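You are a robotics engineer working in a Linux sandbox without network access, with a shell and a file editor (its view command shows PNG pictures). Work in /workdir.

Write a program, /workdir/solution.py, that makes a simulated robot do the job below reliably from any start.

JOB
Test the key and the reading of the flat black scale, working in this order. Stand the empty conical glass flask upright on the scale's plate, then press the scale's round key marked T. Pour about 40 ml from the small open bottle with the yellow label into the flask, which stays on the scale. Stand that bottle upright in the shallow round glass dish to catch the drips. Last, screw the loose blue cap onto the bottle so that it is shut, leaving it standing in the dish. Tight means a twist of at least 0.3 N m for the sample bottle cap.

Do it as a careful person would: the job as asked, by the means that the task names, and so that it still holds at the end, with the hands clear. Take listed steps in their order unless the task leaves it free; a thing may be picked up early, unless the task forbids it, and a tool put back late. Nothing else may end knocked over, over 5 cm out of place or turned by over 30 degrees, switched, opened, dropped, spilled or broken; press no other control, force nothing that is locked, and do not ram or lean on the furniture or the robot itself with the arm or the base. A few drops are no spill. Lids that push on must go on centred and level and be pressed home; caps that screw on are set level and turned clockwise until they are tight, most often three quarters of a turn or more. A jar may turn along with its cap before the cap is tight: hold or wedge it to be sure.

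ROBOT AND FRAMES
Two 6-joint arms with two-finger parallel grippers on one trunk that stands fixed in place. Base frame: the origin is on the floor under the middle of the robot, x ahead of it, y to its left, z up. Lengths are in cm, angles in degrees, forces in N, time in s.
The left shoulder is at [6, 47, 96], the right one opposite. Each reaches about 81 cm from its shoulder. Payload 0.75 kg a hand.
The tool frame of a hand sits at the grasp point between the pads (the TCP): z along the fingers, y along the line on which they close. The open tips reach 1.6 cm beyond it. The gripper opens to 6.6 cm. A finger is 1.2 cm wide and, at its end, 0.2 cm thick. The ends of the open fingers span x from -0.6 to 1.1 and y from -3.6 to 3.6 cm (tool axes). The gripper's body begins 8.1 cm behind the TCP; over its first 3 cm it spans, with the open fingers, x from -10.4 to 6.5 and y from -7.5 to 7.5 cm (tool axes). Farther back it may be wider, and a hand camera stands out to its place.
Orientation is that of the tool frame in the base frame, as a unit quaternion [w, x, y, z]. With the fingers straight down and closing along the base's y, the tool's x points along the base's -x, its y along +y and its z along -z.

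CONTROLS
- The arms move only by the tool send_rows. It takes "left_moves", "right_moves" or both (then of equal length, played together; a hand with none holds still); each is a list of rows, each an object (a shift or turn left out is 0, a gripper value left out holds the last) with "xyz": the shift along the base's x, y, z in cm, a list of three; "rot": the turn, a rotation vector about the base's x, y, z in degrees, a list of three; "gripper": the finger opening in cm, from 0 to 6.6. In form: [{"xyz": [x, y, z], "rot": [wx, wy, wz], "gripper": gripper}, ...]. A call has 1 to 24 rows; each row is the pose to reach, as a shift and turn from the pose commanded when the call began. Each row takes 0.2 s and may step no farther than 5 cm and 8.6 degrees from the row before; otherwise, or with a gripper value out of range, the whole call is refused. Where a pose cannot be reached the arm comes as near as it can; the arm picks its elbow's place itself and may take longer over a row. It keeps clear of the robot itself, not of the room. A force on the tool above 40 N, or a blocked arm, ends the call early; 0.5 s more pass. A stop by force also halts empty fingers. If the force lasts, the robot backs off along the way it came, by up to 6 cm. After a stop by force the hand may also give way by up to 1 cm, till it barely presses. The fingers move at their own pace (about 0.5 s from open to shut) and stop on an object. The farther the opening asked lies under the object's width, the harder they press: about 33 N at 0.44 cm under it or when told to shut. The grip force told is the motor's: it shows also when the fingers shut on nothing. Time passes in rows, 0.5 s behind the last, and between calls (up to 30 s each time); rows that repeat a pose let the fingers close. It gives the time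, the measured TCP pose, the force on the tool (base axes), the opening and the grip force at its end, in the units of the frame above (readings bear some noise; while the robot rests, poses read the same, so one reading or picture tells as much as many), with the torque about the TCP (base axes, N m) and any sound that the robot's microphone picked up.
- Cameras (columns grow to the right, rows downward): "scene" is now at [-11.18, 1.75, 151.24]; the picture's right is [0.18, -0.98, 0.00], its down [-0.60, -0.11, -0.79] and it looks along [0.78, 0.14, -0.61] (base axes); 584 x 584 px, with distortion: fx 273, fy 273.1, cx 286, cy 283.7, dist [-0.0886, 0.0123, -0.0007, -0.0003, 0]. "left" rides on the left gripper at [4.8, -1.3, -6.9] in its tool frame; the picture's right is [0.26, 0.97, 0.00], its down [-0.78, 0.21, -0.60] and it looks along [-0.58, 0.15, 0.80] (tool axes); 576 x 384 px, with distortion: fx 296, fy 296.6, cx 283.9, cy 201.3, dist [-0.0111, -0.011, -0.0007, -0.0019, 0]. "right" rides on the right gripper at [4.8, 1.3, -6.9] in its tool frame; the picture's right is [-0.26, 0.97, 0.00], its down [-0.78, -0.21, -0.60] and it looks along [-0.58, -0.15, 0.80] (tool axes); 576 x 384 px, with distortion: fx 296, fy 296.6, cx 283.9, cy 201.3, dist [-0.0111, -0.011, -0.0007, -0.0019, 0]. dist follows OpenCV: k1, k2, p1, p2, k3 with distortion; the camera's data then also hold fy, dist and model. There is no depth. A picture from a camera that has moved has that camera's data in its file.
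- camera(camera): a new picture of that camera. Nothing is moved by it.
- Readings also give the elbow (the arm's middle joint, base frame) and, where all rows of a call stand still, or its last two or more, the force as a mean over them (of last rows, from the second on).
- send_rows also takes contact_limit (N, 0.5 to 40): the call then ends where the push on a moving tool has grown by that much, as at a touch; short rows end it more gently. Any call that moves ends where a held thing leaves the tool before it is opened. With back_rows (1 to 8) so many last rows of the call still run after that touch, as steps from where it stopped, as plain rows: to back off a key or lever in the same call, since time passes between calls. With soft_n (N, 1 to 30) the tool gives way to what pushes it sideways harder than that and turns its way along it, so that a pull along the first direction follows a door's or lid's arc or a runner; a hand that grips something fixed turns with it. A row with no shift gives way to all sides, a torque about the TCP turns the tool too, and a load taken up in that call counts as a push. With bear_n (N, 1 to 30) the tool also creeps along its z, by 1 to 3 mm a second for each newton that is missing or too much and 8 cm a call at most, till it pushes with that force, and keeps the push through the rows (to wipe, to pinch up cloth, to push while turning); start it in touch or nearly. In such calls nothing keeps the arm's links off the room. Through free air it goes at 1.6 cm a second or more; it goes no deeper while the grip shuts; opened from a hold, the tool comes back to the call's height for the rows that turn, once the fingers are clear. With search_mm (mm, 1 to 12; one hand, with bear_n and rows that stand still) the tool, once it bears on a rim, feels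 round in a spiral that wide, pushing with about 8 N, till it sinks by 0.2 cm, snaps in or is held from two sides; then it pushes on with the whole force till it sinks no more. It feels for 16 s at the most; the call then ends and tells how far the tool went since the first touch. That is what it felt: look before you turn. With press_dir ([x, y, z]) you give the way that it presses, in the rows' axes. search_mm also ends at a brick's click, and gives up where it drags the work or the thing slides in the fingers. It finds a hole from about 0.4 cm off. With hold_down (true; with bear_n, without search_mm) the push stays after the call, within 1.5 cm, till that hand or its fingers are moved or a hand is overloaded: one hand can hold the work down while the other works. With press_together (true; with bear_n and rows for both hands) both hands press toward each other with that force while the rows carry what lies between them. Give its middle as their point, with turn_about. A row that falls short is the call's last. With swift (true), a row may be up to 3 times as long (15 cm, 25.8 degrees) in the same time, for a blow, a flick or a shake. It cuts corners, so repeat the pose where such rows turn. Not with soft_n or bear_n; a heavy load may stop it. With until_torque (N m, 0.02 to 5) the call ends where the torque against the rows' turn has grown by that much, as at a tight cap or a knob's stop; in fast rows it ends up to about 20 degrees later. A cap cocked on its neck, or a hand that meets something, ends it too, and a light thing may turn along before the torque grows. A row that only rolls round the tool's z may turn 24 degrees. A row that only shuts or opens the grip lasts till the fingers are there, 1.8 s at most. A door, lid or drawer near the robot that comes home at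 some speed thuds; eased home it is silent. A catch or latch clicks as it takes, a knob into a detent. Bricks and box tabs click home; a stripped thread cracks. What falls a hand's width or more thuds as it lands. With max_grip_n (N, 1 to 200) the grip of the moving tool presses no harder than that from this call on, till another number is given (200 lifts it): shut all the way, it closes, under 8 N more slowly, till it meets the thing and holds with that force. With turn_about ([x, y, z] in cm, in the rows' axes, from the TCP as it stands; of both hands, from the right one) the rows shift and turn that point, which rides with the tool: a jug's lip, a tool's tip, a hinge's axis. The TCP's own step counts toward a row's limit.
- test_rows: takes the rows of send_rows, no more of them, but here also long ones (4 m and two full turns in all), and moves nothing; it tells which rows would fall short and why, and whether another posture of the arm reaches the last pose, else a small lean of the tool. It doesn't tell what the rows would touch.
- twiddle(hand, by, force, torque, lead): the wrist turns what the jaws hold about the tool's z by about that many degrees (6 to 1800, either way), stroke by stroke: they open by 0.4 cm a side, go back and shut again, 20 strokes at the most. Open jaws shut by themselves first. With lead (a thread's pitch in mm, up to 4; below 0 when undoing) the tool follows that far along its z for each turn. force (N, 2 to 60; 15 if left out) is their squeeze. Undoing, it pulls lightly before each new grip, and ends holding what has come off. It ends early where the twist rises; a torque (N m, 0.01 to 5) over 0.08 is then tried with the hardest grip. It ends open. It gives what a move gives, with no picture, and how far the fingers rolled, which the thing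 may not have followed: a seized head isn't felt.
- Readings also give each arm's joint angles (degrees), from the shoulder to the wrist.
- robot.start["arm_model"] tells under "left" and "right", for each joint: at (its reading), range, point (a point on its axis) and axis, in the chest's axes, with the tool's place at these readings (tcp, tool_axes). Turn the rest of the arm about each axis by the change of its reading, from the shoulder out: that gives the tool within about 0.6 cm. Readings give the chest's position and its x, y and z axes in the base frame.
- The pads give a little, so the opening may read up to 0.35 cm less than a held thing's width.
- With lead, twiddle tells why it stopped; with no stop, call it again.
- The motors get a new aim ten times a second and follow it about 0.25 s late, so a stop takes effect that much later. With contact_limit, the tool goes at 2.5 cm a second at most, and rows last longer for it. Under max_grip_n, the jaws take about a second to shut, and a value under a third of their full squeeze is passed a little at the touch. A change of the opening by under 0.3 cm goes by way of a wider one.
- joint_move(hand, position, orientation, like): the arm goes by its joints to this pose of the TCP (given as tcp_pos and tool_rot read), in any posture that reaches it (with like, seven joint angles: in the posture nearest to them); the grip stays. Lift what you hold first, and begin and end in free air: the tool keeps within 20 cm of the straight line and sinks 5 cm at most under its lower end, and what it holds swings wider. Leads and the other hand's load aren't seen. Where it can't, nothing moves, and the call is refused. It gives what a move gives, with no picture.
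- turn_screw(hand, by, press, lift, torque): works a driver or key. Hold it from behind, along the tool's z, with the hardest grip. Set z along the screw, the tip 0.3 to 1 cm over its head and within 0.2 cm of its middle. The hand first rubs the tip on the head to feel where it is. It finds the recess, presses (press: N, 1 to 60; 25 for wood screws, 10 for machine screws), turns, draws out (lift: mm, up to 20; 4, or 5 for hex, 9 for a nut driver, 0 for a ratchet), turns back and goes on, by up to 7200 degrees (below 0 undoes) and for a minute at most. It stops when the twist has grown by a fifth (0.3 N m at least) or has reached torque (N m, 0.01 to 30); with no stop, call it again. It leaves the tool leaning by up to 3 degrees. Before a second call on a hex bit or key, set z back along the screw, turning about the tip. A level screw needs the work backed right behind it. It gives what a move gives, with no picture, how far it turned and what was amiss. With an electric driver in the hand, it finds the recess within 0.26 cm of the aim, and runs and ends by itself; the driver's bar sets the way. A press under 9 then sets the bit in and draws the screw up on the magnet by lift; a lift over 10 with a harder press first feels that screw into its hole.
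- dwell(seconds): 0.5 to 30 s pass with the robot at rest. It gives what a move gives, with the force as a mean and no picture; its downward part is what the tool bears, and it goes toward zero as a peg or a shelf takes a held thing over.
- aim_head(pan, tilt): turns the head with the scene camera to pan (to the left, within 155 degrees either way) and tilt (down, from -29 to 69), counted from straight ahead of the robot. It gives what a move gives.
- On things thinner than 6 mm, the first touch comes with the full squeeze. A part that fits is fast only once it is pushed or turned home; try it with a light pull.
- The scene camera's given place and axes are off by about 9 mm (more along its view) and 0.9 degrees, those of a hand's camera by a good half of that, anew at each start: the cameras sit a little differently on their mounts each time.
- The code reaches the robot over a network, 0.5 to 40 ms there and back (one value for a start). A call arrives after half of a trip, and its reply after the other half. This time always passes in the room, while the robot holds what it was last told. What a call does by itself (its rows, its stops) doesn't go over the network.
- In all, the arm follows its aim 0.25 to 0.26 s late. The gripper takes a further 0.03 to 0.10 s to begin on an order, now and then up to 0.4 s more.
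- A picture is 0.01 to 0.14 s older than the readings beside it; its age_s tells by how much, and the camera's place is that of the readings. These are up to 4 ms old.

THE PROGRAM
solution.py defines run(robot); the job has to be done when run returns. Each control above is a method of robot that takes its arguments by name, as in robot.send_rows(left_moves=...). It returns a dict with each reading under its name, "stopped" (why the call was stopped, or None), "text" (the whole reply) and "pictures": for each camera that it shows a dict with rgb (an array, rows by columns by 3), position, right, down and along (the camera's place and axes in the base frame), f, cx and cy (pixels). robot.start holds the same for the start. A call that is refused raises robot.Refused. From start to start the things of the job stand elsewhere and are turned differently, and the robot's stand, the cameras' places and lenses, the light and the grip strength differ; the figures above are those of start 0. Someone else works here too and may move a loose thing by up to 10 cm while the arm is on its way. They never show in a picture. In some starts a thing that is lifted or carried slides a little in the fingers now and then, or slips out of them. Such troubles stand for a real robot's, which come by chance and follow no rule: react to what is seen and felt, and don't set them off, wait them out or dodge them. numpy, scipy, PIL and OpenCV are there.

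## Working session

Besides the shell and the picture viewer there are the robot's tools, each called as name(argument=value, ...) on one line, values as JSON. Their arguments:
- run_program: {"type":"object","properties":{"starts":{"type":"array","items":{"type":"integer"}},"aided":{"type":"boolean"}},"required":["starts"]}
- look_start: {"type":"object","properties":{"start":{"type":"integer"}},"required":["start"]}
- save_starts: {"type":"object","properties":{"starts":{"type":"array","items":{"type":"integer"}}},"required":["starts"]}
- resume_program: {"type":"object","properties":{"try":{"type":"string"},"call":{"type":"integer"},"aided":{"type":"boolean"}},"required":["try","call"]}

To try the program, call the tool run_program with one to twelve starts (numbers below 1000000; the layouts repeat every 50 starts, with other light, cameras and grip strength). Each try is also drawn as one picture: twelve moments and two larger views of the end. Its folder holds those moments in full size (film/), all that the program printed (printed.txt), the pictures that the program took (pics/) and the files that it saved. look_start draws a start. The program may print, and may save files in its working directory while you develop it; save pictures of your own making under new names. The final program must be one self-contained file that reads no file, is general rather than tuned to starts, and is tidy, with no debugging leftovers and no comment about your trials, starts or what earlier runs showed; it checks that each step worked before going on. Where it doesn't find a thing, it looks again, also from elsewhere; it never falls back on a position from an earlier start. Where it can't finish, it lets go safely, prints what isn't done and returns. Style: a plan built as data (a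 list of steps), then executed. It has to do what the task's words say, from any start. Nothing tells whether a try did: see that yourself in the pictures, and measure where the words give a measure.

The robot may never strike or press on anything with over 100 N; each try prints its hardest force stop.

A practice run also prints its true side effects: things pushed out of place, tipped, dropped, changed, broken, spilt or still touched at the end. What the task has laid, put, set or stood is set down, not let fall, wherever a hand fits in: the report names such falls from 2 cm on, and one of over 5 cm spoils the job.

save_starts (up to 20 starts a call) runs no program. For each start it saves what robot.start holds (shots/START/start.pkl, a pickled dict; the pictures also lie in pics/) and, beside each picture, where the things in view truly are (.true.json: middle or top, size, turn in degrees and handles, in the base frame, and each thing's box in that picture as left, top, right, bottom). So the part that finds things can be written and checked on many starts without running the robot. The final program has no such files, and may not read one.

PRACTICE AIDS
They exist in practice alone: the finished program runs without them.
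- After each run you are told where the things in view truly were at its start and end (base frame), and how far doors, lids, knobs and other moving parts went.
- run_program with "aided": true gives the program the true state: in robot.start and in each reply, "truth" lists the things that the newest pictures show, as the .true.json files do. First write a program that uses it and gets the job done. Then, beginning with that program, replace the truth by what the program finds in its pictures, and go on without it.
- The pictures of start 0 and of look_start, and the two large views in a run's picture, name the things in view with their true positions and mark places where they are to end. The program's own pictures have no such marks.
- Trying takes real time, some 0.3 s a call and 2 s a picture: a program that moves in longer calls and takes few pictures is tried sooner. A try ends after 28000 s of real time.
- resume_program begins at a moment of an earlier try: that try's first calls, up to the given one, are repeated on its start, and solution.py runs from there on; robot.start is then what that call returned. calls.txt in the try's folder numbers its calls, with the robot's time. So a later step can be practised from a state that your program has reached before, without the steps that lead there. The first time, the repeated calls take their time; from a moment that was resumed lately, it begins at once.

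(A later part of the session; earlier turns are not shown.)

```bash
cd /workdir && cat src/e_arm.py
```

```text
# ---------------------------------------------------------------- arms

OPEN = 6.6
SOFTNESS = np.array([0.25, 0.39, 0.21, 0.8, 0.8, 1.5])  # degrees that a joint trails per N m
# How far off an arm's figures may be: shoulder's place, joint readings, camera's place and turn.
MODEL_LEEWAY = np.repeat([3, 0.15, 2, 0.5, 2.5, 0.5, 0.4], [2, 1, 1, 2, 3, 3, 3])
STRETCHED = 56  # the elbow's reading below which the arm is near full stretch
POSE_SCATTER = np.repeat([0.07, 0.15], 3)
SIGHT_LINE = unit(np.array([-0.38, -0.13, 0.92]))  # passes between the right hand's open fingers
SIDE_SIGHT = unit(np.array([-0.11, -0.55, 0.82]))  # passes beside what the right hand holds
HAND_BODY = np.concatenate([
    lattice([-3, 0, 3], span(7.5, 1.5), [-8.1, -11]),  # rail
    lattice([4.7, 6.5], span(3, 1.5), [-8.1, -9.5]),  # camera
    lattice([-10.3, -8.3, -6.3], [-2, 0, 2], [-9.6, -12]),  # box opposite the camera
    lattice([-3, 0, 3], [-3, 0, 3], [-14, -17, -20, -23]),  # motor and wrist
])


@dataclass
class Load:
    """A held thing, with its foot and axis in the tool frame."""

    shape: Shape
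    foot: np.ndarray
    axis: np.ndarray


class Link:
    """The robot together with its latest readings."""

    def __init__(self, robot):
        self.robot = robot
        self.readings = robot.start

    def call(self, control, **arguments):
        try:
            reply = getattr(self.robot, control)(**arguments)
        except self.robot.Refused as refusal:
            raise Trouble(f"{control} was refused: {refusal}") from refusal
        if "clock" in reply:
            self.readings = reply
        return reply

    def view(self, camera):
        return View(self.call("camera", camera=camera)["pictures"][camera])


class Arm:
    """One arm with its camera, in the bench frame. A posture is six joint angles as they are read."""

    def __init__(self, link, hand, origin, yaw):
        self.link, self.hand = link, hand
        self.side = 1 if hand == "left" else -1
        self.held = None
        self.drag = np.ones(6)
        tcp, tool = self.read_pose()
        view = View(link.robot.start["pictures"][hand])
        self.mount = (view.place - tcp) @ tool, tool.T @ view.axes
        shoulder = link.robot.start["arm_model"][hand]["point"][1]
        self.shoulder = np.add(shoulder, link.readings["chest position"])
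        self.nominal = np.r_[(self.shoulder - origin) @ about_z(yaw), -yaw, np.zeros(11)]
        self.model = self.nominal.copy()
        self.sightings = {}
        self.home = self.joints()

    def read(self, name):
        return np.array(self.link.readings[f"{self.hand}_{name}"])

    def read_pose(self):
        return self.read("tcp_pos"), Rotation.from_quat(np.roll(self.read("tool_rot"), -1)).as_matrix()

    def joints(self):
        """The present posture, sharpened by the finer reading of the TCP."""
        signs = [-1, 1, 1, -1, 1, -1] if self.hand == "left" else 1
        q = np.delete(self.read("joint angles"), 2) * signs
        tcp, _, pivots, axes = chain(q)
        miss = self.read("tcp_pos") - self.shoulder - tcp
        return q + np.degrees(miss @ np.linalg.pinv(np.cross(axes, tcp - pivots), 0.08))

    def pose(self, q=None, model=None):
        model = self.model if model is None else model
        tcp, tool = chain((self.joints() if q is None else q) + model[3:9])[:2]
        return model[:3] + tcp, tool

    def camera_on(self, tcp, tool, model):
        return tcp + tool @ (self.mount[0] + model[9:12]), tool @ rotation(model[12:]) @ self.mount[1]

    def outward(self, point):
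        return unit(level(point - self.model[:3]))

    def solve(self, tcp, tool):
        q = inverse(tcp - self.model[:3], tool)
        if q is None:
            raise Trouble(f"a place is out of the {self.hand} arm's reach")
        return q - self.model[3:9]

    def drawn_in(self, tcp, tool):
        """The posture for a pose, moved toward the shoulder or away from it till it is an easy one."""
        wrist = tcp - WRIST_TO_TCP * tool[:, 2] - self.model[:3]
        far = norm(level(wrist))
        easy = np.clip(far, 16, np.sqrt(max(54**2 - wrist[2] ** 2, 16**2)))
        return self.solve(tcp + (easy - far) * unit(level(wrist)), tool)

    def posture(self, point, pitch, yaw=0.0, roll=0.0, offset=(0, 0, 0), easy=False):
        """The posture that brings the tool's offset to the point; yaw counts from the arm's plane."""
        aside = tool_axes(yaw, pitch, roll)[1] @ (offset + WRIST_TO_TCP * UP)
        way = level(point - self.model[:3])
        azimuth = heading(way) - np.degrees(np.arcsin(np.clip(aside / norm(way), -1, 1)))
        tool = tool_axes(azimuth + yaw, pitch, roll)
        return (self.drawn_in if easy else self.solve)(point - tool @ offset, tool)

    def shifted(self, q, back=0.0, up=0.0):
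        """The posture with the hand drawn back along its fingers and lifted."""
        tcp, tool = self.pose(q)
        return self.solve(tcp - back * tool[:, 2] + up * UP, tool)

    @staticmethod
    def sunk(q, depth):
        """The posture with the hand lowered by the shoulder alone, which keeps it best on its line."""
        return q + [0, np.degrees(depth / norm(level(chain(q)[0]))), 0, 0, 0, 0]

    def raised(self, q, height):
        tcp, tool = self.pose(q)
        return self.drawn_in(at_height(tcp, max(height, tcp[2])), tool)

    def upright(self, foot, yaw=0.0):
        """The posture in which the held thing stands upright at that place."""
        x, _, z = self.held.axis
        return self.posture(foot, np.degrees(np.arctan2(-z, -x)), yaw, 0, self.held.foot)

    def holds(self, shape):
        return self.held is not None and self.held.shape is shape

    def load_pose(self, q=None):
        tcp, tool = self.pose(q)
        return tcp + tool @ self.held.foot, tool @ self.held.axis

    def friction(self, q):
        """The middle and the half width of the band of motor torques within which each joint sticks."""
        tcp, _, pivots, axes = chain(q)
        far = norm(level(pivots[3]))
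        weight = np.cross(axes, tcp - pivots) @ UP * (-self.held.shape.weight / 100 if self.held else 0)
        return (weight + [0, 0.0225 * far - 0.15, 0.2, 0, 0, 0],
                self.drag * [0.3, 1.0 + 0.042 * far, 2, 0.09, 0.37, 0.07])

    def torques(self):
        _, _, pivots, axes = chain(self.joints())
        force = self.link.readings.get(f"{self.hand}_mean force", self.read("wrist_force"))
        return np.r_[np.cross(axes[:3], pivots[3] - pivots[:3]) @ force / 100, axes[3:] @ self.read("torque")]

    @staticmethod
    def aim(q, torques):
        """The command under which the soft joints stand at q while the motors read these torques."""
        sag = norm(level(chain(q)[0])) * np.array([0, 0.016, 0.008, 0, 0, 0])
        return q - sag - SOFTNESS * torques

    def send(self, rows, **options):
        return self.link.call("send_rows", **{f"{self.hand}_moves": rows}, **options)

    def glide(self, goal, speed=1.0, **options):
        """One call that eases the joints to a posture, leading each of them by its friction."""
        start = self.joints()
        drive = np.sign(goal - start) * (abs(goal - start) > 0.06)
        if goal[2] < STRETCHED:
            drive[1:3] += 0.5 * drive[2:0:-1] * (drive[1:3] == 0)
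        aims = [self.aim(start, self.torques())]
        count = int(effort(start, goal) / speed + 1.6)
        for share in 0.5 - 0.5 * np.cos(np.linspace(0, np.pi, count + 1)[1:]):
            q = start + share * (goal - start)
            middle, half = self.friction(q)
            aim = self.aim(q, middle - drive * half)
            aims += list(np.linspace(aims[-1], aim, int(effort(aims[-1], aim) / 2) + 2)[1:])
        poses = [chain(aim)[:2] for aim in aims + aims[-1:] * 2]
        rows = [{"xyz": (tcp - poses[0][0]).tolist(), "rot": rotation_vector(tool @ poses[0][1].T).tolist()}
                for tcp, tool in poses[1:]]
        return self.send(rows, **options)

    def move(self, goal, speed=1.0, exact=False):
        """Go to a posture; if exact, take out what friction has left over."""
        start = self.joints()
        stages = list(np.linspace(0, 1, int(effort(start, goal) / speed / 17) + 2)[1:])
        stages += [(bend - start[2]) / (goal[2] - start[2]) for bend in range(STRETCHED + 2, 30, -7)
                   if min(start[2], goal[2]) + 3 < bend < max(start[2], goal[2]) - 1]
        for share in sorted(stages):
            self.advance(start + share * (goal - start), speed)
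        for _ in range(3 * exact):
            if norm(chain(self.joints())[0] - chain(goal)[0]) > 0.13:
                self.advance(goal, speed)

    def advance(self, goal, speed):
        """Near full stretch, shoulder and elbow take turns: their joint friction would read as a collision."""
        way = goal - self.joints()
        in_turns = min(goal[2], goal[2] - way[2]) < STRETCHED and way[1] * way[2] < -0.004
        for resting in 1 + np.argsort(-way[1:3]) if in_turns else [None]:
            stop = self.glide(np.where(np.arange(6) == resting, self.joints(), goal), speed)["stopped"]
            if stop:
                raise Trouble(f"the {self.hand} arm {stop}")
        shortfall = (goal - self.joints()) * np.sign(way) / (SOFTNESS * self.friction(goal)[1])
        self.drag = np.clip(self.drag + 0.3 * shortfall.clip(-0.3, 0.3) * (abs(way) > 0.15), 0.5, 1.6)

    def grip(self, opening):
        self.send([{"gripper": opening}, {}, {}])
        return float(self.read("opening"))

    def fingers(self):
        return [on_finger(FINGER_HULL, side, float(self.read("opening"))) for side in (1, -1)]

    def load(self):
        return [self.held.shape.hull(self.held.foot, self.held.axis)] if self.held else []

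    def body(self, q=None):
        """Points on the hand and on what it holds."""
        tcp, tool = self.pose(q)
        fingers = [np.linspace(corners[0], corners, 5).reshape(-1, 3) for corners in self.fingers()]
        return tcp + np.concatenate([HAND_BODY, *fingers, *self.load()]) @ tool.T

    def placed(self, view, q=None, at_load=False):
        """The hand's view with its camera in the bench frame and the fingers and the load masked."""
        view, (tcp, tool) = copy(view), self.pose(q)
        view.place, view.axes = self.camera_on(tcp, tool, self.model)
        view.free = np.ones_like(view.free)
        for part in self.fingers() + ([] if at_load else self.load()):
            view.hide(tcp + part @ tool.T)
        return view

    def look(self, at_load=False):
        return self.placed(self.link.view(self.hand), at_load=at_load)

    def viewpoint(self, target, height, pitch, yaw=0.0, roll=0.0):
        """A posture with the TCP at that height from which the target shows between the fingers."""
        sight = (SIDE_SIGHT if self.held else SIGHT_LINE) * [1, -self.side, 1]
        rise = tool_axes(0, pitch, roll)[2]
        distance = (target[2] - height - rise @ self.mount[0]) / (rise @ sight)
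        return self.posture(target, pitch, yaw, roll, self.mount[0] + distance * sight, easy=True)

    def learn(self, q, view, covariance):
        """Refit the arm's model with one more sighting: of the scale from q, or of the fingers."""
        if covariance is None:
            return
        scatter = POSE_SCATTER * ([0.4, 0.4, 0.4, 1, 1, 1] if q is None else 1)
        weight = np.linalg.inv(np.linalg.cholesky(covariance + np.diag(scatter**2)))
        self.sightings[str(q)] = q, view.place, view.axes, weight

        def misfit(model):
            gaps = [(model - self.nominal) / MODEL_LEEWAY]
            for q, seen_place, seen_axes, weight in self.sightings.values():
                hand = (np.zeros(3), np.eye(3)) if q is None else self.pose(q, model)
                place, axes = self.camera_on(*hand, model)
                gaps.append(weight @ np.r_[place - seen_place, rotation_vector(axes @ seen_axes.T)])
            return np.concatenate(gaps)

        self.model = least_squares(misfit, self.model, loss="soft_l1", f_scale=2, ftol=1e-4).x


def effort(start, goal):
    """How many rows a move between two postures takes at the usual pace."""
    (tcp0, tool0), (tcp1, tool1) = chain(start)[:2], chain(goal)[:2]
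    turn = max(norm(rotation_vector(tool1 @ tool0.T)), *abs(goal - start) * [1, 1, 1, 0.7, 1, 0.7])
    return max(norm(tcp1 - tcp0) / 2.2, turn / 4)
```

```bash
cd /workdir && cat src/f_skills.py
```

```text
# ---------------------------------------------------------------- handling

PAD = np.array([0.2, 0.0, 0.6])  # the middle between the pads, in the tool frame
TIP = np.array([0.3, 0.0, 1.6])
TRAVEL_HEIGHT = 22.0
HOOD_POST, HOOD_FLOOR = np.array([1.5, 41.0]), 14.0  # corner of the post, front of the things in the hood
DISH_FLOOR = 0.4
# Pitch and yaw of the hand, and the height at which it grips, in the order of preference.
GRASPS = {
    FLASK: list(product((42, 32, 22, 14), (0, 20, 26, -20), (12.0,))),
    BOTTLE: [(pitch, yaw, 3.0) for pitch in (30, 35, 40) for yaw in (-24, 24, -40, 40)],
    CAP: list(product((90, 80, 70, 60, 50), (0, 30, -30, 60, -60, 90, -90), (1.45,))),
}
SLIDE_COST = (0.02, 0.08, 0.003)  # what a slide along a held thing, across it or a pivot has to gain in score
WIDTHS = {FLASK: (2.6, 4.6), CAP: (4.6, 5.4), BOTTLE: (5.0, 5.9), COVERED: (5.0, 5.9), SHUT: (5.0, 5.9)}


def around(foot, reach):
    return foot + lattice(span(reach, 0.5), span(reach, 0.5), [0])


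class Bench:
    """The two arms and the things on the table, with the skills that the steps share."""

    def __init__(self, robot):
        self.link = Link(robot)
        self.arms = {}
        self.feet = {}

    def room(self, arm, q, but=()):
        """The least distance from the hand in a posture to the furniture, the things and the other hand."""
        points = arm.body(q)
        gaps = [np.maximum((abs(points[:, :2]) - SCALE_HALF).max(1), points[:, 2] - SCALE_TOP),
                HOOD_FLOOR + 0.3 * points[:, 2] - points[:, 0],
                (HOOD_POST - points[:, :2]).max(1)]
        gaps += [shape.gaps(foot, points) for shape, foot in self.feet.items()
                 if shape not in but and not arm.holds(shape)]
        gaps += [cdist(points, other.body()).min(1) - 1 for other in self.arms.values() if other is not arm]
        return np.min(gaps)

    def roomiest(self, arm, make, options, but=(), enough=2.0):
        """The first option whose postures leave enough room and reach, or else the one that leaves most."""
        rated = []
        for option in options:
            try:
                spare = [min(self.room(arm, q, but), ease(q)) for q in make(*option)]
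            except Trouble:
                continue
            rated.append((min(spare), option))
            if min(spare) >= enough:
                break
        room, option = max(rated, key=lambda entry: entry[0], default=(0, None))
        if room < 2.6: note("room", arm.hand, np.array(option), room)
        if room < 0.3:
            raise Trouble(f"the {arm.hand} hand has no room or no reach there")
        return option

    def go(self, arm, goal, but=(), **options):
        """Move to a posture, over the top of the things if the straight way is too tight."""
        start = arm.joints()
        rooms = [self.room(arm, q, but) for q in np.linspace(start, goal, 16)]
        if min(rooms) < min(2.5, rooms[0], rooms[-1]) - 0.3:
            note("detour", min(rooms))
            for q in (start, goal):
                arm.move(arm.raised(q, TRAVEL_HEIGHT), options.get("speed", 1.0))
        arm.move(goal, **options)

    def park(self, arm):
        self.go(arm, arm.posture(np.array([-14, 32 * arm.side, TRAVEL_HEIGHT]), 70, easy=True))

    def look_at(self, arm, shape, foot):
        """A picture of the place from close by."""
        target = foot + shape.height / 2 * UP
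        height = foot[2] + shape.height + (9 if arm.held else 6)
        pitches = (60, 45) if arm.holds(BOTTLE) else (75, 60, 45)
        options = product(height + np.array([0, 5, 10]), pitches, (0,), (0, 30))
        self.go(arm, arm.viewpoint(target, *self.roomiest(arm, lambda *o: [arm.viewpoint(target, *o)], options)))
        return arm.look()

    def sweep(self, arm):
        """Pictures of the arm's half of the table."""
        for y in (14, 23, 32):
            self.go(arm, arm.viewpoint(np.array([-7, y * arm.side, 0]), TRAVEL_HEIGHT, 60 if arm.held else 85))
            yield arm.look()

    def spot(self, arm, shape, views):
        """Where the thing seems to be in pictures from afar, or None."""
        ys = np.arange(-10 if shape is CAP else 8, 45, 0.5) * arm.side
        foot, score = locate(shape, views, lattice(np.arange(TABLE_FRONT, TABLE_BACK, 0.5), ys, [0]))
        return foot if score > 0.17 else None

    def guesses(self, arm, shape):
        yield self.feet.get(shape)
        for view in self.sweep(arm):
            yield self.spot(arm, shape, [view])

    def find(self, arm, shape):
        """Look at a thing from close by; if it is not where it was, search for it. Gives the view."""
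        for guess in self.guesses(arm, shape):
            for _ in range(0 if guess is None else 3):
                view = self.look_at(arm, shape, guess)
                foot, score = locate(shape, [view], around(guess, 12))
                if norm(foot - guess) < 2 and score > 0.3:
                    self.feet[shape] = foot
                    return view
                if norm(foot - guess) < 2 or score < 0.2:
                    break
                guess = foot
        raise Trouble(f"the {shape.name} is not to be seen")

    @staticmethod
    def approach(arm, foot, pitch, yaw, height):
        """Postures along the fingers' line, the last of which has them round the thing."""
        final = arm.posture(foot + height * UP, pitch, yaw, offset=PAD)
        return [arm.shifted(final, back) for back in ((5, 0) if pitch > 55 else (8, 4, 0))]

    def take(self, arm, shape, grasps, bound_for=()):
        """Find a standing thing and grip it in a way that also suits the places it is bound for."""
        arm.grip(OPEN)
        above = self.find(arm, shape)
        foot = self.feet[shape]

        def postures(pitch, yaw, height):
            later = [arm.posture(place + height * UP, pitch, yaw, offset=PAD) for place in bound_for]
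            return self.approach(arm, foot, pitch, yaw, height) + later

        grasp = self.roomiest(arm, postures, grasps, self.stack(foot), 1.5)
        standoff = arm.pose(self.approach(arm, foot, *grasp)[0])[0]
        self.go(arm, arm.posture(standoff, max(grasp[0], 58), grasp[1], easy=True))
        near = arm.look()
        locate(shape, [near], around(foot, 3))
        if locate(shape, [near], around(foot, 0))[1] < 0.25:
            raise Trouble(f"the {shape.name} is no longer where it was seen")
        foot = self.feet[shape] = locate(shape, [above, near], around(foot, 0.5))[0]
        *way, final = self.approach(arm, foot, *grasp)
        for q in way:
            arm.move(q, 0.8)
        arm.move(final, 0.6, exact=True)
        if not WIDTHS[shape][0] < arm.grip(0) < WIDTHS[shape][1]:
            raise Trouble(f"the fingers did not close on the {shape.name}")
        tcp, tool = arm.pose()
        arm.held = Load(shape, (foot - tcp) @ tool * [1, 0, 1], unit(tool[2] * [1, 0, 1]))

    @staticmethod
    def check_load(arm):
        """See how the held thing lies in the fingers by now. Gives how far it has slid."""
        held, (tcp, tool) = arm.held, arm.pose()
        view, foot, axis = arm.look(at_load=True), held.foot, held.axis
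        for blur, moves in ((3.0, lattice(span(2.7, 0.15), span(0.8, 0.2), span(21, 3))),
                            (1.5, lattice(span(0.2, 0.05), span(0.2, 0.05), span(3, 1)))):
            turns = rotation(np.outer(moves[:, 2], [0, 1, 0]))
            axes = turns @ axis
            feet = PAD + turns @ (foot - PAD) + moves[:, :1] * axes + moves[:, 1:2] * np.cross(axes, [0, 1, 0])
            scores = Finder(held.shape, [view], blur).scores(tcp + feet @ tool.T, axes @ tool.T)
            best = np.argmax(scores - abs(moves) @ SLIDE_COST)
            foot, axis = feet[best], axes[best]
        arm.held = Load(held.shape, foot, axis)
        note("  fit", held.shape.name, float(scores[best]), foot - held.foot, float(np.degrees(np.cross(held.axis, axis)[1])))
        return norm(foot - held.foot)

    def stack(self, foot):
        """The things that stand at a place, in or on one another."""
        return [shape for shape, other in self.feet.items() if norm(level(other - foot)) < 2]

    def pick(self, arm, shape, *bound_for):
        if not arm.holds(shape):
            self.take(arm, shape, GRASPS[shape], bound_for)
            arm.look(True)
            arm.move(arm.shifted(arm.joints(), up=3.5), 0.5)
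            arm.look(True)

    def set_down(self, arm, foot, yaws, hover):
        """Carry the held thing to the hover height over a place and lower it till it stands."""
        yaw, = self.roomiest(arm, lambda yaw: [arm.upright(foot + up * UP, yaw) for up in (hover, 1.5)],
                             product(yaws), self.stack(foot), 1.2)
        self.go(arm, arm.upright(foot + hover * UP, yaw), speed=0.6)
        self.lower(arm, foot, yaw)

    def lower(self, arm, foot, yaw):
        arm.move(arm.sunk(arm.upright(foot, yaw), -1.9), 0.5, exact=True)
        arm.look(True)
        if abs(self.feel_down(arm, foot[2])) > 0.7:
            raise Trouble(f"the {arm.held.shape.name} did not come to stand where it should")

    @staticmethod
    def feel_down(arm, floor):
        """Lower the held thing gently till it sinks no more. Gives how far it then is above the floor."""
        start, gaps = arm.joints(), [arm.load_pose()[0][2] - floor]
        for depth in np.arange(0.4, gaps[0] + 1.6, 0.4):
            arm.glide(arm.sunk(start, depth))
            gaps.append(arm.load_pose()[0][2] - floor)
            if depth > 0.5 and gaps[-2] - gaps[-1] < 0.17:
                break
        note("down", np.array(gaps), arm.torques())
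        return gaps[-1]

    def release(self, arm):
        """Open the fingers and draw them back from what they held."""
        if arm.held:
            self.feet[arm.held.shape] = arm.load_pose()[0]
        arm.held = None
        arm.glide(arm.joints())
        arm.grip(OPEN)
        q = arm.joints()
        for back in (5,) if arm.pose()[1][2, 2] < -0.82 else (4, 8):
            arm.move(arm.shifted(q, back), 0.6)
```

```bash
cd /workdir && cat src/g_steps.py; cat devtail.py; cat e15.py; cat t22.py
```

```text
# ---------------------------------------------------------------- steps

# The hand's height, pitch, yaw and roll for the right arm's pictures of the scale.
SCALE_VIEWS = [(21, 85, 0, 0), (21, 75, 0, 80), (21, 75, 0, -80), (22, 55, 0, -60), (25, 25, -24, -160), (21, 58, 0, 0)]


def calibrate(bench, hand):
    """Learn from pictures of its fingers and of the scale how an arm truly stands."""
    frame = find_bench(bench.link.view("scene"))
    if frame is None:
        raise Trouble("the scale is not to be seen")
    arm = bench.arms[hand] = Arm(bench.link, hand, *frame)
    shots = []
    for height, pitch, yaw, roll in SCALE_VIEWS:
        arm.move(arm.viewpoint(np.array([-5, 0, SCALE_TOP]), height, pitch, -arm.side * yaw, -arm.side * roll))
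        shots.append((arm.joints(), bench.link.view(hand)))
    fingers = copy(shots[0][1])
    fingers.grey = np.sort([view.grey for _, view in shots], 0)[-2:].mean(0)
    fingers.place, fingers.axes = arm.mount
    shifts = span(1.4, 0.2)
    arm.learn(None, fingers, align(fingers, finger_edges(float(arm.read("opening"))),
                                   lattice(shifts, shifts, shifts, [0], [0], [0]), np.repeat([0.5, 0.4], 3)))
    for rough in (True, False):
        for index, (q, view) in enumerate(shots):
            view = arm.placed(view, q)
            shifts = span(rough * (4 if len(arm.sightings) > 1 else 7), 0.5)
            guesses = lattice(shifts, shifts, [0], [0], [0], span(6 * rough, 3))
            leeway = np.repeat([2.0, 4.0] if rough else [0.4, 0.8], 3)
            arm.learn(q, view, align(view, scale_edges(view.place), guesses, leeway))
    note("sightings", len(arm.sightings), arm.model - arm.nominal)
    if len(arm.sightings) < 5:
        raise Trouble(f"the {hand} camera does not show the scale clearly")


def survey(bench, hand, shapes):
    arm = bench.arms[hand]
    views = list(bench.sweep(arm))
    for shape in shapes:
        foot = bench.spot(arm, shape, views)
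        if foot is None:
            bench.find(arm, shape)
        else:
            bench.feet[shape] = foot


def stand_flask(bench):
    left, right = bench.arms["left"], bench.arms["right"]
    spot = PAN - np.clip(norm(level(PAN - right.model[:3])) - 68, 0, 3.6) * right.outward(PAN)
    bench.pick(left, FLASK, spot + 2 * UP)
    bench.set_down(left, spot, (0, 20, 26, -20), 2)
    bench.release(left)
    bench.feet[FLASK] = spot
    bench.find(left, FLASK)


def watch(bench):
    left = bench.arms["left"]
    bench.go(left, left.viewpoint(DISPLAY, 20, 70))
    return left.look()


def press_key(bench):
    right = bench.arms["right"]
    watch(bench)
    bench.find(right, FLASK)
    right.grip(0)

    def over_key(pitch, roll, heights=(6, 3, 0)):
        return [right.posture(KEY + height * UP, pitch, 0, roll, TIP) for height in heights]

    lean = bench.roomiest(right, lambda *lean: over_key(*lean, (7, 4, 2)),
                          product((65, 75, 55, 45), (0, 45, -45, 90, -90)))
    for q in over_key(*lean, (7, 1)):
        bench.go(right, q, exact=True)
    for q in over_key(*lean, np.arange(0, -2.5, -0.4)):
        reply = right.glide(q, 0.5)
        note("key", right.pose()[0] + right.pose()[1] @ TIP - KEY)
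        if "click" in reply.get("heard", ""):
            break
    right.move(over_key(*lean, (7,))[0])
    right.move(right.raised(right.joints(), TRAVEL_HEIGHT))
    watch(bench)


def lip_of(foot, axis):
    return foot + BOTTLE.height * axis + 1.85 * unit(axis * axis[2] - UP)


def pouring(arm, mouth, tilt, start, joints):
    """The posture that tilts the bottle with its lip over the mouth, changing only the given joints."""
    def misfit(angles):
        q = start.copy()
        q[joints] = angles
        foot, axis = arm.load_pose(q)
        aim = mouth + np.interp(tilt, [60, 70, 81], [LIP + 0.8, LIP + 0.3, LIP]) * UP - BACK * unit(level(axis))
        return np.r_[lip_of(foot, axis) - aim, tilt_of(axis) - tilt,
                     0.3 * (chain(q)[1] - chain(start)[1])[:, 2], 0.03 * min(0, q[2] - 40), 0.1 * min(0, q[4] - 17)]

    q = start.copy()
    q[joints] = least_squares(misfit, start[joints]).x
    return q

LIP, BACK = 1.2, 0.3

def pour(bench):
    right = bench.arms["right"]
    bench.pick(right, BOTTLE)
    mouth = bench.feet[FLASK] + FLASK.height * UP
    ready = pouring(right, mouth, 76, right.posture(mouth, 14, -22, -80, easy=True), list(range(6)))
    aside = ready + [-3.5, 0, 0, 0, 0, 25]
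    note("ready", ready)
    right.move(right.raised(right.joints(), 18), 0.6)
    right.move(aside, 0.6, exact=True)
    right.look(True)

    def tip(tilt, speed):
        right.move(pouring(right, mouth, tilt, right.joints(), [0, 3, 4, 5]), speed)
        right.look(True)
        note("tip", tilt, right.joints())

    tip(63, 0.3)
    tip(66, 0.3)
    for tilt in (76, 81):
        tip(tilt, 0.5)
        for _ in range(4):
            bench.arms["left"].look()
            bench.link.call("dwell", seconds=0.5)
    tip(64, 1)
    right.move(aside, 0.6)
    bench.arms["left"].look()


def stand_bottle(bench):
    right = bench.arms["right"]
    bench.find(right, DISH)
    spot = at_height(bench.feet[DISH], DISH_FLOOR)
    bench.set_down(right, spot, (-24, 24, -40, 40), 3.5)
    bench.release(right)
    bench.feet[BOTTLE] = spot
    locate(DISH, [bench.find(right, BOTTLE)], around(level(spot), 3))


def lay_cap(bench):
    right = bench.arms["right"]
    bench.park(bench.arms["left"])
    bench.pick(right, CAP, bench.feet[BOTTLE] + (CAP_LOOSE + 5) * UP)
    bench.find(right, BOTTLE)
    spot = bench.feet[BOTTLE] + CAP_LOOSE * UP
    bench.set_down(right, spot, (0, -30, 30, -60), 3.5)
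    bench.release(right)
    del bench.feet[CAP]
    bench.feet[COVERED] = bench.feet.pop(BOTTLE)
    bench.find(right, COVERED)


STEADYING = [(15, yaw, 4.4) for yaw in (20, -20, 26, -26, 34)]


def shared_spot(bench):
    """The nearest place for the bottle where the left hand can hold it and the right one turn its cap."""
    left, right = bench.arms["left"], bench.arms["right"]
    foot = bench.feet[COVERED]
    spots = foot + lattice(span(24, 1), span(24, 1), [0])
    ways = np.linspace(foot, spots, 10)[1:, :, :2]
    spots = spots[(spots[:, 0] >= min(foot[0], TABLE_FRONT + 5))
                  & (norm(np.maximum(abs(ways) - SCALE_HALF, 0)) > DISH.radius + 1).all(0)]
    too_far = sum(np.maximum(norm(level(spots - arm.model[:3])) - reach, 0) for arm, reach in ((left, 75), (right, 51.5)))
    for spot in spots[np.argsort(norm(spots - foot) + 5 * too_far)][:60]:
        try:
            bench.roomiest(left, lambda *o: bench.approach(left, spot, *o)[-1:], STEADYING, bench.stack(foot))
            return spot
        except Trouble:
            continue
    raise Trouble("there is no place for the dish that both hands reach")


def slide(bench, shape, spot):
    """Push the dish along the table by the bottle that stands in it."""
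    right = bench.arms["right"]
    bench.take(right, shape, [(40, -24, 3.6)])
    start = right.load_pose()[0]
    for foot in np.linspace(start, at_height(spot, start[2]), int(norm(spot - start) / 4) + 2)[1:]:
        right.move(right.upright(foot - 0.1 * UP, -24), 0.4)
        right.look(True)
    bench.release(right)
    bench.feet[shape], bench.feet[DISH] = spot, level(spot)
    locate(DISH, [bench.find(right, shape)], around(level(spot), 3))


def bring_near(bench):
    bench.dish_home = bench.feet[DISH]
    bench.park(bench.arms["right"])
    spot = shared_spot(bench)
    note("spot", spot - bench.feet[COVERED])
    if norm(spot - bench.feet[COVERED]) > 0.5:
        slide(bench, COVERED, spot)
        bench.park(bench.arms["right"])


def tighten(bench):
    left, right = bench.arms["left"], bench.arms["right"]
    bench.take(left, COVERED, STEADYING)
    left.look(True)


def run(robot):
    bench = Bench(robot)
    for step, *arguments in [(calibrate, "right"), (survey, "right", (BOTTLE, DISH, CAP)), (calibrate, "left"),
                             (survey, "left", (FLASK,)), (stand_flask,), (press_key,), (pour,), (stand_bottle,), (lay_cap,),
                             (bring_near,), (tighten,)]:
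        for attempt in range(3):
            note("STEP", step.__name__)
            try:
                step(bench, *arguments)
                break
            except Trouble as trouble:
                note("TROUBLE", trouble)
                if "no longer" not in str(trouble) or attempt == 2:
                    raise


# ---- DEV HARNESS
import pickle, traceback, sys
np.set_printoptions(precision=2,suppress=True,linewidth=200)
LOG=[]; TH={}; ARMS={}; NOTES=[]; STATE={}; BRIEF=[]
def _tag(): return '/'.join(f.name for f in traceback.extract_stack()[:-1] if f.filename.endswith('solution.py') and f.name[0] not in '_<' and f.name not in('run','main','view','look','send','glide','advance','call','attempt','note','move','carry_out'))
def _plain(b): return dict(feet={s.name:f.copy() for s,f in b.feet.items()},extra={k:v for k,v in vars(b).items() if k not in('link','arms','feet','left','right')},arms={h:{**{k:v for k,v in vars(a).items() if k not in('link','sightings','held')},'held':a.held and (a.held.shape.name,a.held.foot,a.held.axis)} for h,a in ARMS.items()})
def note(*a,bench=None):
    st=LOG[-1]['state'] if LOG else {}
    s=' '.join('%.2f'%x if isinstance(x,float) else str(x) for x in a)
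    if a[0]=='tip' and B_ in TH:
        f,ax=ARMS['right'].load_pose(); u=unit(level(ax)); d=lip_of(T(B_)-4.675*ax,ax)-T(F_)-7.25*UP; s+=' tilt %.1f true %s along %.2f side %.2f up %.2f'%(tilt_of(ax),TH[B_]['tilt'],d@u,np.cross(u,d)[2],d[2])
    NOTES.append('%d %.0fs %s'%(len(LOG),st.get('clock',0),s))
_call=Link.call
def _logged(self,control,**k):
    try: r=_call(self,control,**k)
    except Trouble as e: note('REFUSED',_tag(),e); raise
    for t in r.get('truth',[]):
        n=t['name']
        if n in NAME.values() and n in TH and norm(np.subtract(t['centre'],TH[n]['centre']))>1.5 and not any(a.held and NAME[a.held.shape.name]==n for a in ARMS.values()): note('  moved',n,np.subtract(t['centre'],TH[n]['centre']),t['tilt'])
        TH[n]=t
    tag=_tag(); rr=r
    if control!='camera': rr={a:b for a,b in r.items() if a!='pictures'}
    LOG.append(dict(name=control,args=k,r=rr,state={a:b for a,b in self.readings.items() if a not in('pictures','truth','text')},tag=tag,models={h:a.model.copy() for h,a in ARMS.items()},bench=_plain(STATE['b']) if STATE else None))
    if r['stopped']: note('STOPPED',tag,r['stopped'][:150])
    for a in r:
        if 'reach' in a or 'short' in a or "can't" in a or 'itself' in a: note('EXTRA',tag,a[:130],str(r[a])[:160])
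    if 'heard' in r: note('HEARD',tag,r['heard'])
    if control=='camera' and k['camera'] in ARMS:
        a=ARMS[k['camera']]
        if a.held and NAME[a.held.shape.name] in [t['name'] for t in r.get('truth',[])]:
            f,ax=a.load_pose(); n=NAME[a.held.shape.name]; note('  held',a.held.shape.name,'err',f+ax*MID(a.held.shape)-T(n),'tilt',float(tilt_of(ax)),TH[n]['tilt'],'op',a.read('opening'))
    return r
Link.call=_logged
_init=Arm.__init__
def _arm(self,*a): _init(self,*a); ARMS[self.hand]=self
Arm.__init__=_arm
_binit=Bench.__init__
def _bench(self,*a): _binit(self,*a); STATE['b']=self
Bench.__init__=_bench
F_,B_,D_,C_='conical flask','sample bottle','glass dish','sample bottle cap'
NAME={'flask':F_,'bottle':B_,'dish':D_,'cap':C_,'covered bottle':C_,'shut bottle':C_}
def MID(s): return s.height-1.25 if s.blue else s.height/2
def T(n): return np.array(TH[n]['centre'])-TH['bench scale pan']['top']+PAN
_locate=locate
def locate(shape,views,places):
    f,s=_locate(shape,views,places); n=NAME[shape.name]
    note('  loc',_tag()[:-7],shape.name,f,float(s),*(('err',f+MID(shape)*UP-T(n)) if n in TH else ())); return f,s
_move=Arm.move
def _mv(self,goal,speed=1.0,exact=False):
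    n=len(LOG); r=_move(self,goal,speed,exact)
    if exact: note('  exact',_tag(),len(LOG)-n,self.pose()[0]-self.pose(goal)[0])
    return r
Arm.move=_mv
_run=globals().get('run')
def run(robot):
    for t in robot.start.get('truth',[]): TH[t['name']]=t
    try: globals().get('main',_run)(robot)
    except Exception as e: note('CRASH','/'.join('%s:%d'%(f.name,f.lineno) for f in traceback.extract_tb(e.__traceback__)[1:]),repr(e)); print(NOTES[-1])
    finally:
        pickle.dump(robot.start,open('start.pkl','wb')); pickle.dump(LOG,open('log.pkl','wb')); open('notes.txt','w').write('\n'.join(NOTES)+'\n')
def main(robot):
    b=resumed(robot); a=b.arms['right']
    def see():
        a.look(True); u=a.outward(T(B_)); d=T(C_)-T(B_); return 'off %.2f %.2f z %.1f/%.1f tilt %s/%s'%(d@u,np.cross(u,d)[2],T(C_)[2],T(B_)[2],TH[C_]['tilt'],TH[B_]['tilt'])
    def target(ex,ey):
        a.look(True); f,ax=a.load_pose(); err=level(f+1.25*ax-T(C_)); u=a.outward(T(B_))
        return at_height(T(B_),.4+CAP_LOOSE)+err+ex*u+ey*np.cross(UP,u),u
    for ex,ey in[(.3,0),(-.3,0),(0,.3),(0,-.3),(.25,.25),(0,0)]:
        spot,u=target(ex,ey)
        x,_,z=a.held.axis; pitch=np.degrees(np.arctan2(-z,-x)); edge=a.held.foot+2.3*np.array([-z,0,x])
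        hook=lambda lean,out,up: a.posture(spot+(out-2.3)*u+up*UP,pitch-lean,0,0,edge)
        a.move(hook(15,-.5,2.3),.5); s0=see()
        if T(B_)[2]>5.4: note('R attached'); return
        a.move(hook(15,-.5,1.0),.3,exact=True); s1=see()
        a.move(hook(15,.4,1.0),.2); s2=see(); a.move(hook(0,.4,1.0),.3); s3=see(); a.move(hook(0,0,1.0),.3)
        note('R hook',ex,ey,s1,'|',s2,'|',s3,'|',see())
        a.move(a.sunk(a.joints(),-1.4),.5)
    for ex,ey in[(.25,0),(-.25,0),(0,.25),(0,-.25),(.15,0),(-.15,0),(0,.15),(0,-.15)]:
        spot,u=target(ex,ey)
        a.move(a.sunk(a.upright(spot+1.4*UP),-.6),.5,exact=True); s=see(); d=a.load_pose()[0]-spot
        if T(B_)[2]>5.4: note('R attached'); return
        a.glide(a.sunk(a.joints(),1.0),.2); note('R plain',ex,ey,'miss',np.array([d@u,np.cross(u,d)[2]]),s,'->',float(a.load_pose()[0][2]-spot[2]),see())
        a.move(a.sunk(a.joints(),-1.1),.5)
from rp import *
from sol import *
def face(shape,foot,axis,eye):
    prof=sorted([(w[i+1],w[i]) for w in shape.walls for i in(0,2)]+[(z,abs(r)) for r,z,*_ in shape.rings])
    zs=np.arange(-0.1,shape.height+.2,.1); rs=np.interp(zs,*zip(*prof))
    front=unit(np.cross(axis,np.cross(eye-foot,axis))); sp=rotation(np.outer(span(70,10),axis))@front
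    return (foot+zs[:,None,None]*axis+rs[:,None,None]*sp).reshape(-1,3)
COST=eval(sys.argv[2])
for n in sum((runs(p) for p in sys.argv[1].split(',')),[]):
    r=Run(n); out={}; ref={}
    for e in r.shots():
        h=e['args']['camera']; r.at(e); a=r.arm[h]
        if not a.held or 'tip' in e['tag'] or NAME[a.held.shape.name] not in [t['name'] for t in e['r']['truth']]: continue
        H=a.held; S=H.shape; nm=NAME[S.name]; v=a.look(True); v.place,v.axes=a.camera_on(np.zeros(3),np.eye(3),a.model)
        if nm not in ref: ref[nm]=v
        t=time.time(); P=face(S,H.foot,H.axis,v.place); P=P[sample(v.free,v.pixels(P),0)>0]; best=np.zeros(3)
        for blur,st,moves in((2.5,2,lattice(span(2.7,.15),[0],span(30,3))),(1.2,1,lattice(span(.25,.05),span(.4,.1),span(4,1)))):
            marks=sample(line_field(ref[nm],S.blue,blur),v.pixels(P[::st]))
            moves=moves+best; turns=rotation(np.outer(moves[:,2],[0,1,0])); axes=turns@H.axis
            shifts=PAD-turns@PAD+moves[:,:1]*axes+moves[:,1:2]*np.cross(axes,[0,1,0])
            px=v.pixels(P[::st]@turns.transpose(0,2,1)+shifts[:,None])
            sc=(sample(line_field(v,S.blue,blur)*v.free,px,0)*marks.conj()).real.sum(1)/(abs(marks)**2).sum()
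            i=np.argmax(sc-abs(moves)@COST); best=moves[i]
        a.held=Load(S,turns[i]@H.foot+shifts[i],axes[i])
        f,ax=a.load_pose(); d=(f+ax*S.height/2-r.T(e,nm))@a.pose()[1]; ax_=a.held.axis
        out.setdefault(S.name,[]).append('%.2f(%.2f %.2f %.0f)'%(sc[i],d@ax_,np.cross(ax_,d)[1],tilt_of(ax)-e['th'][nm]['tilt']))
    for k,v in out.items(): print(n,k,*v)
print(time.time()-t)
```

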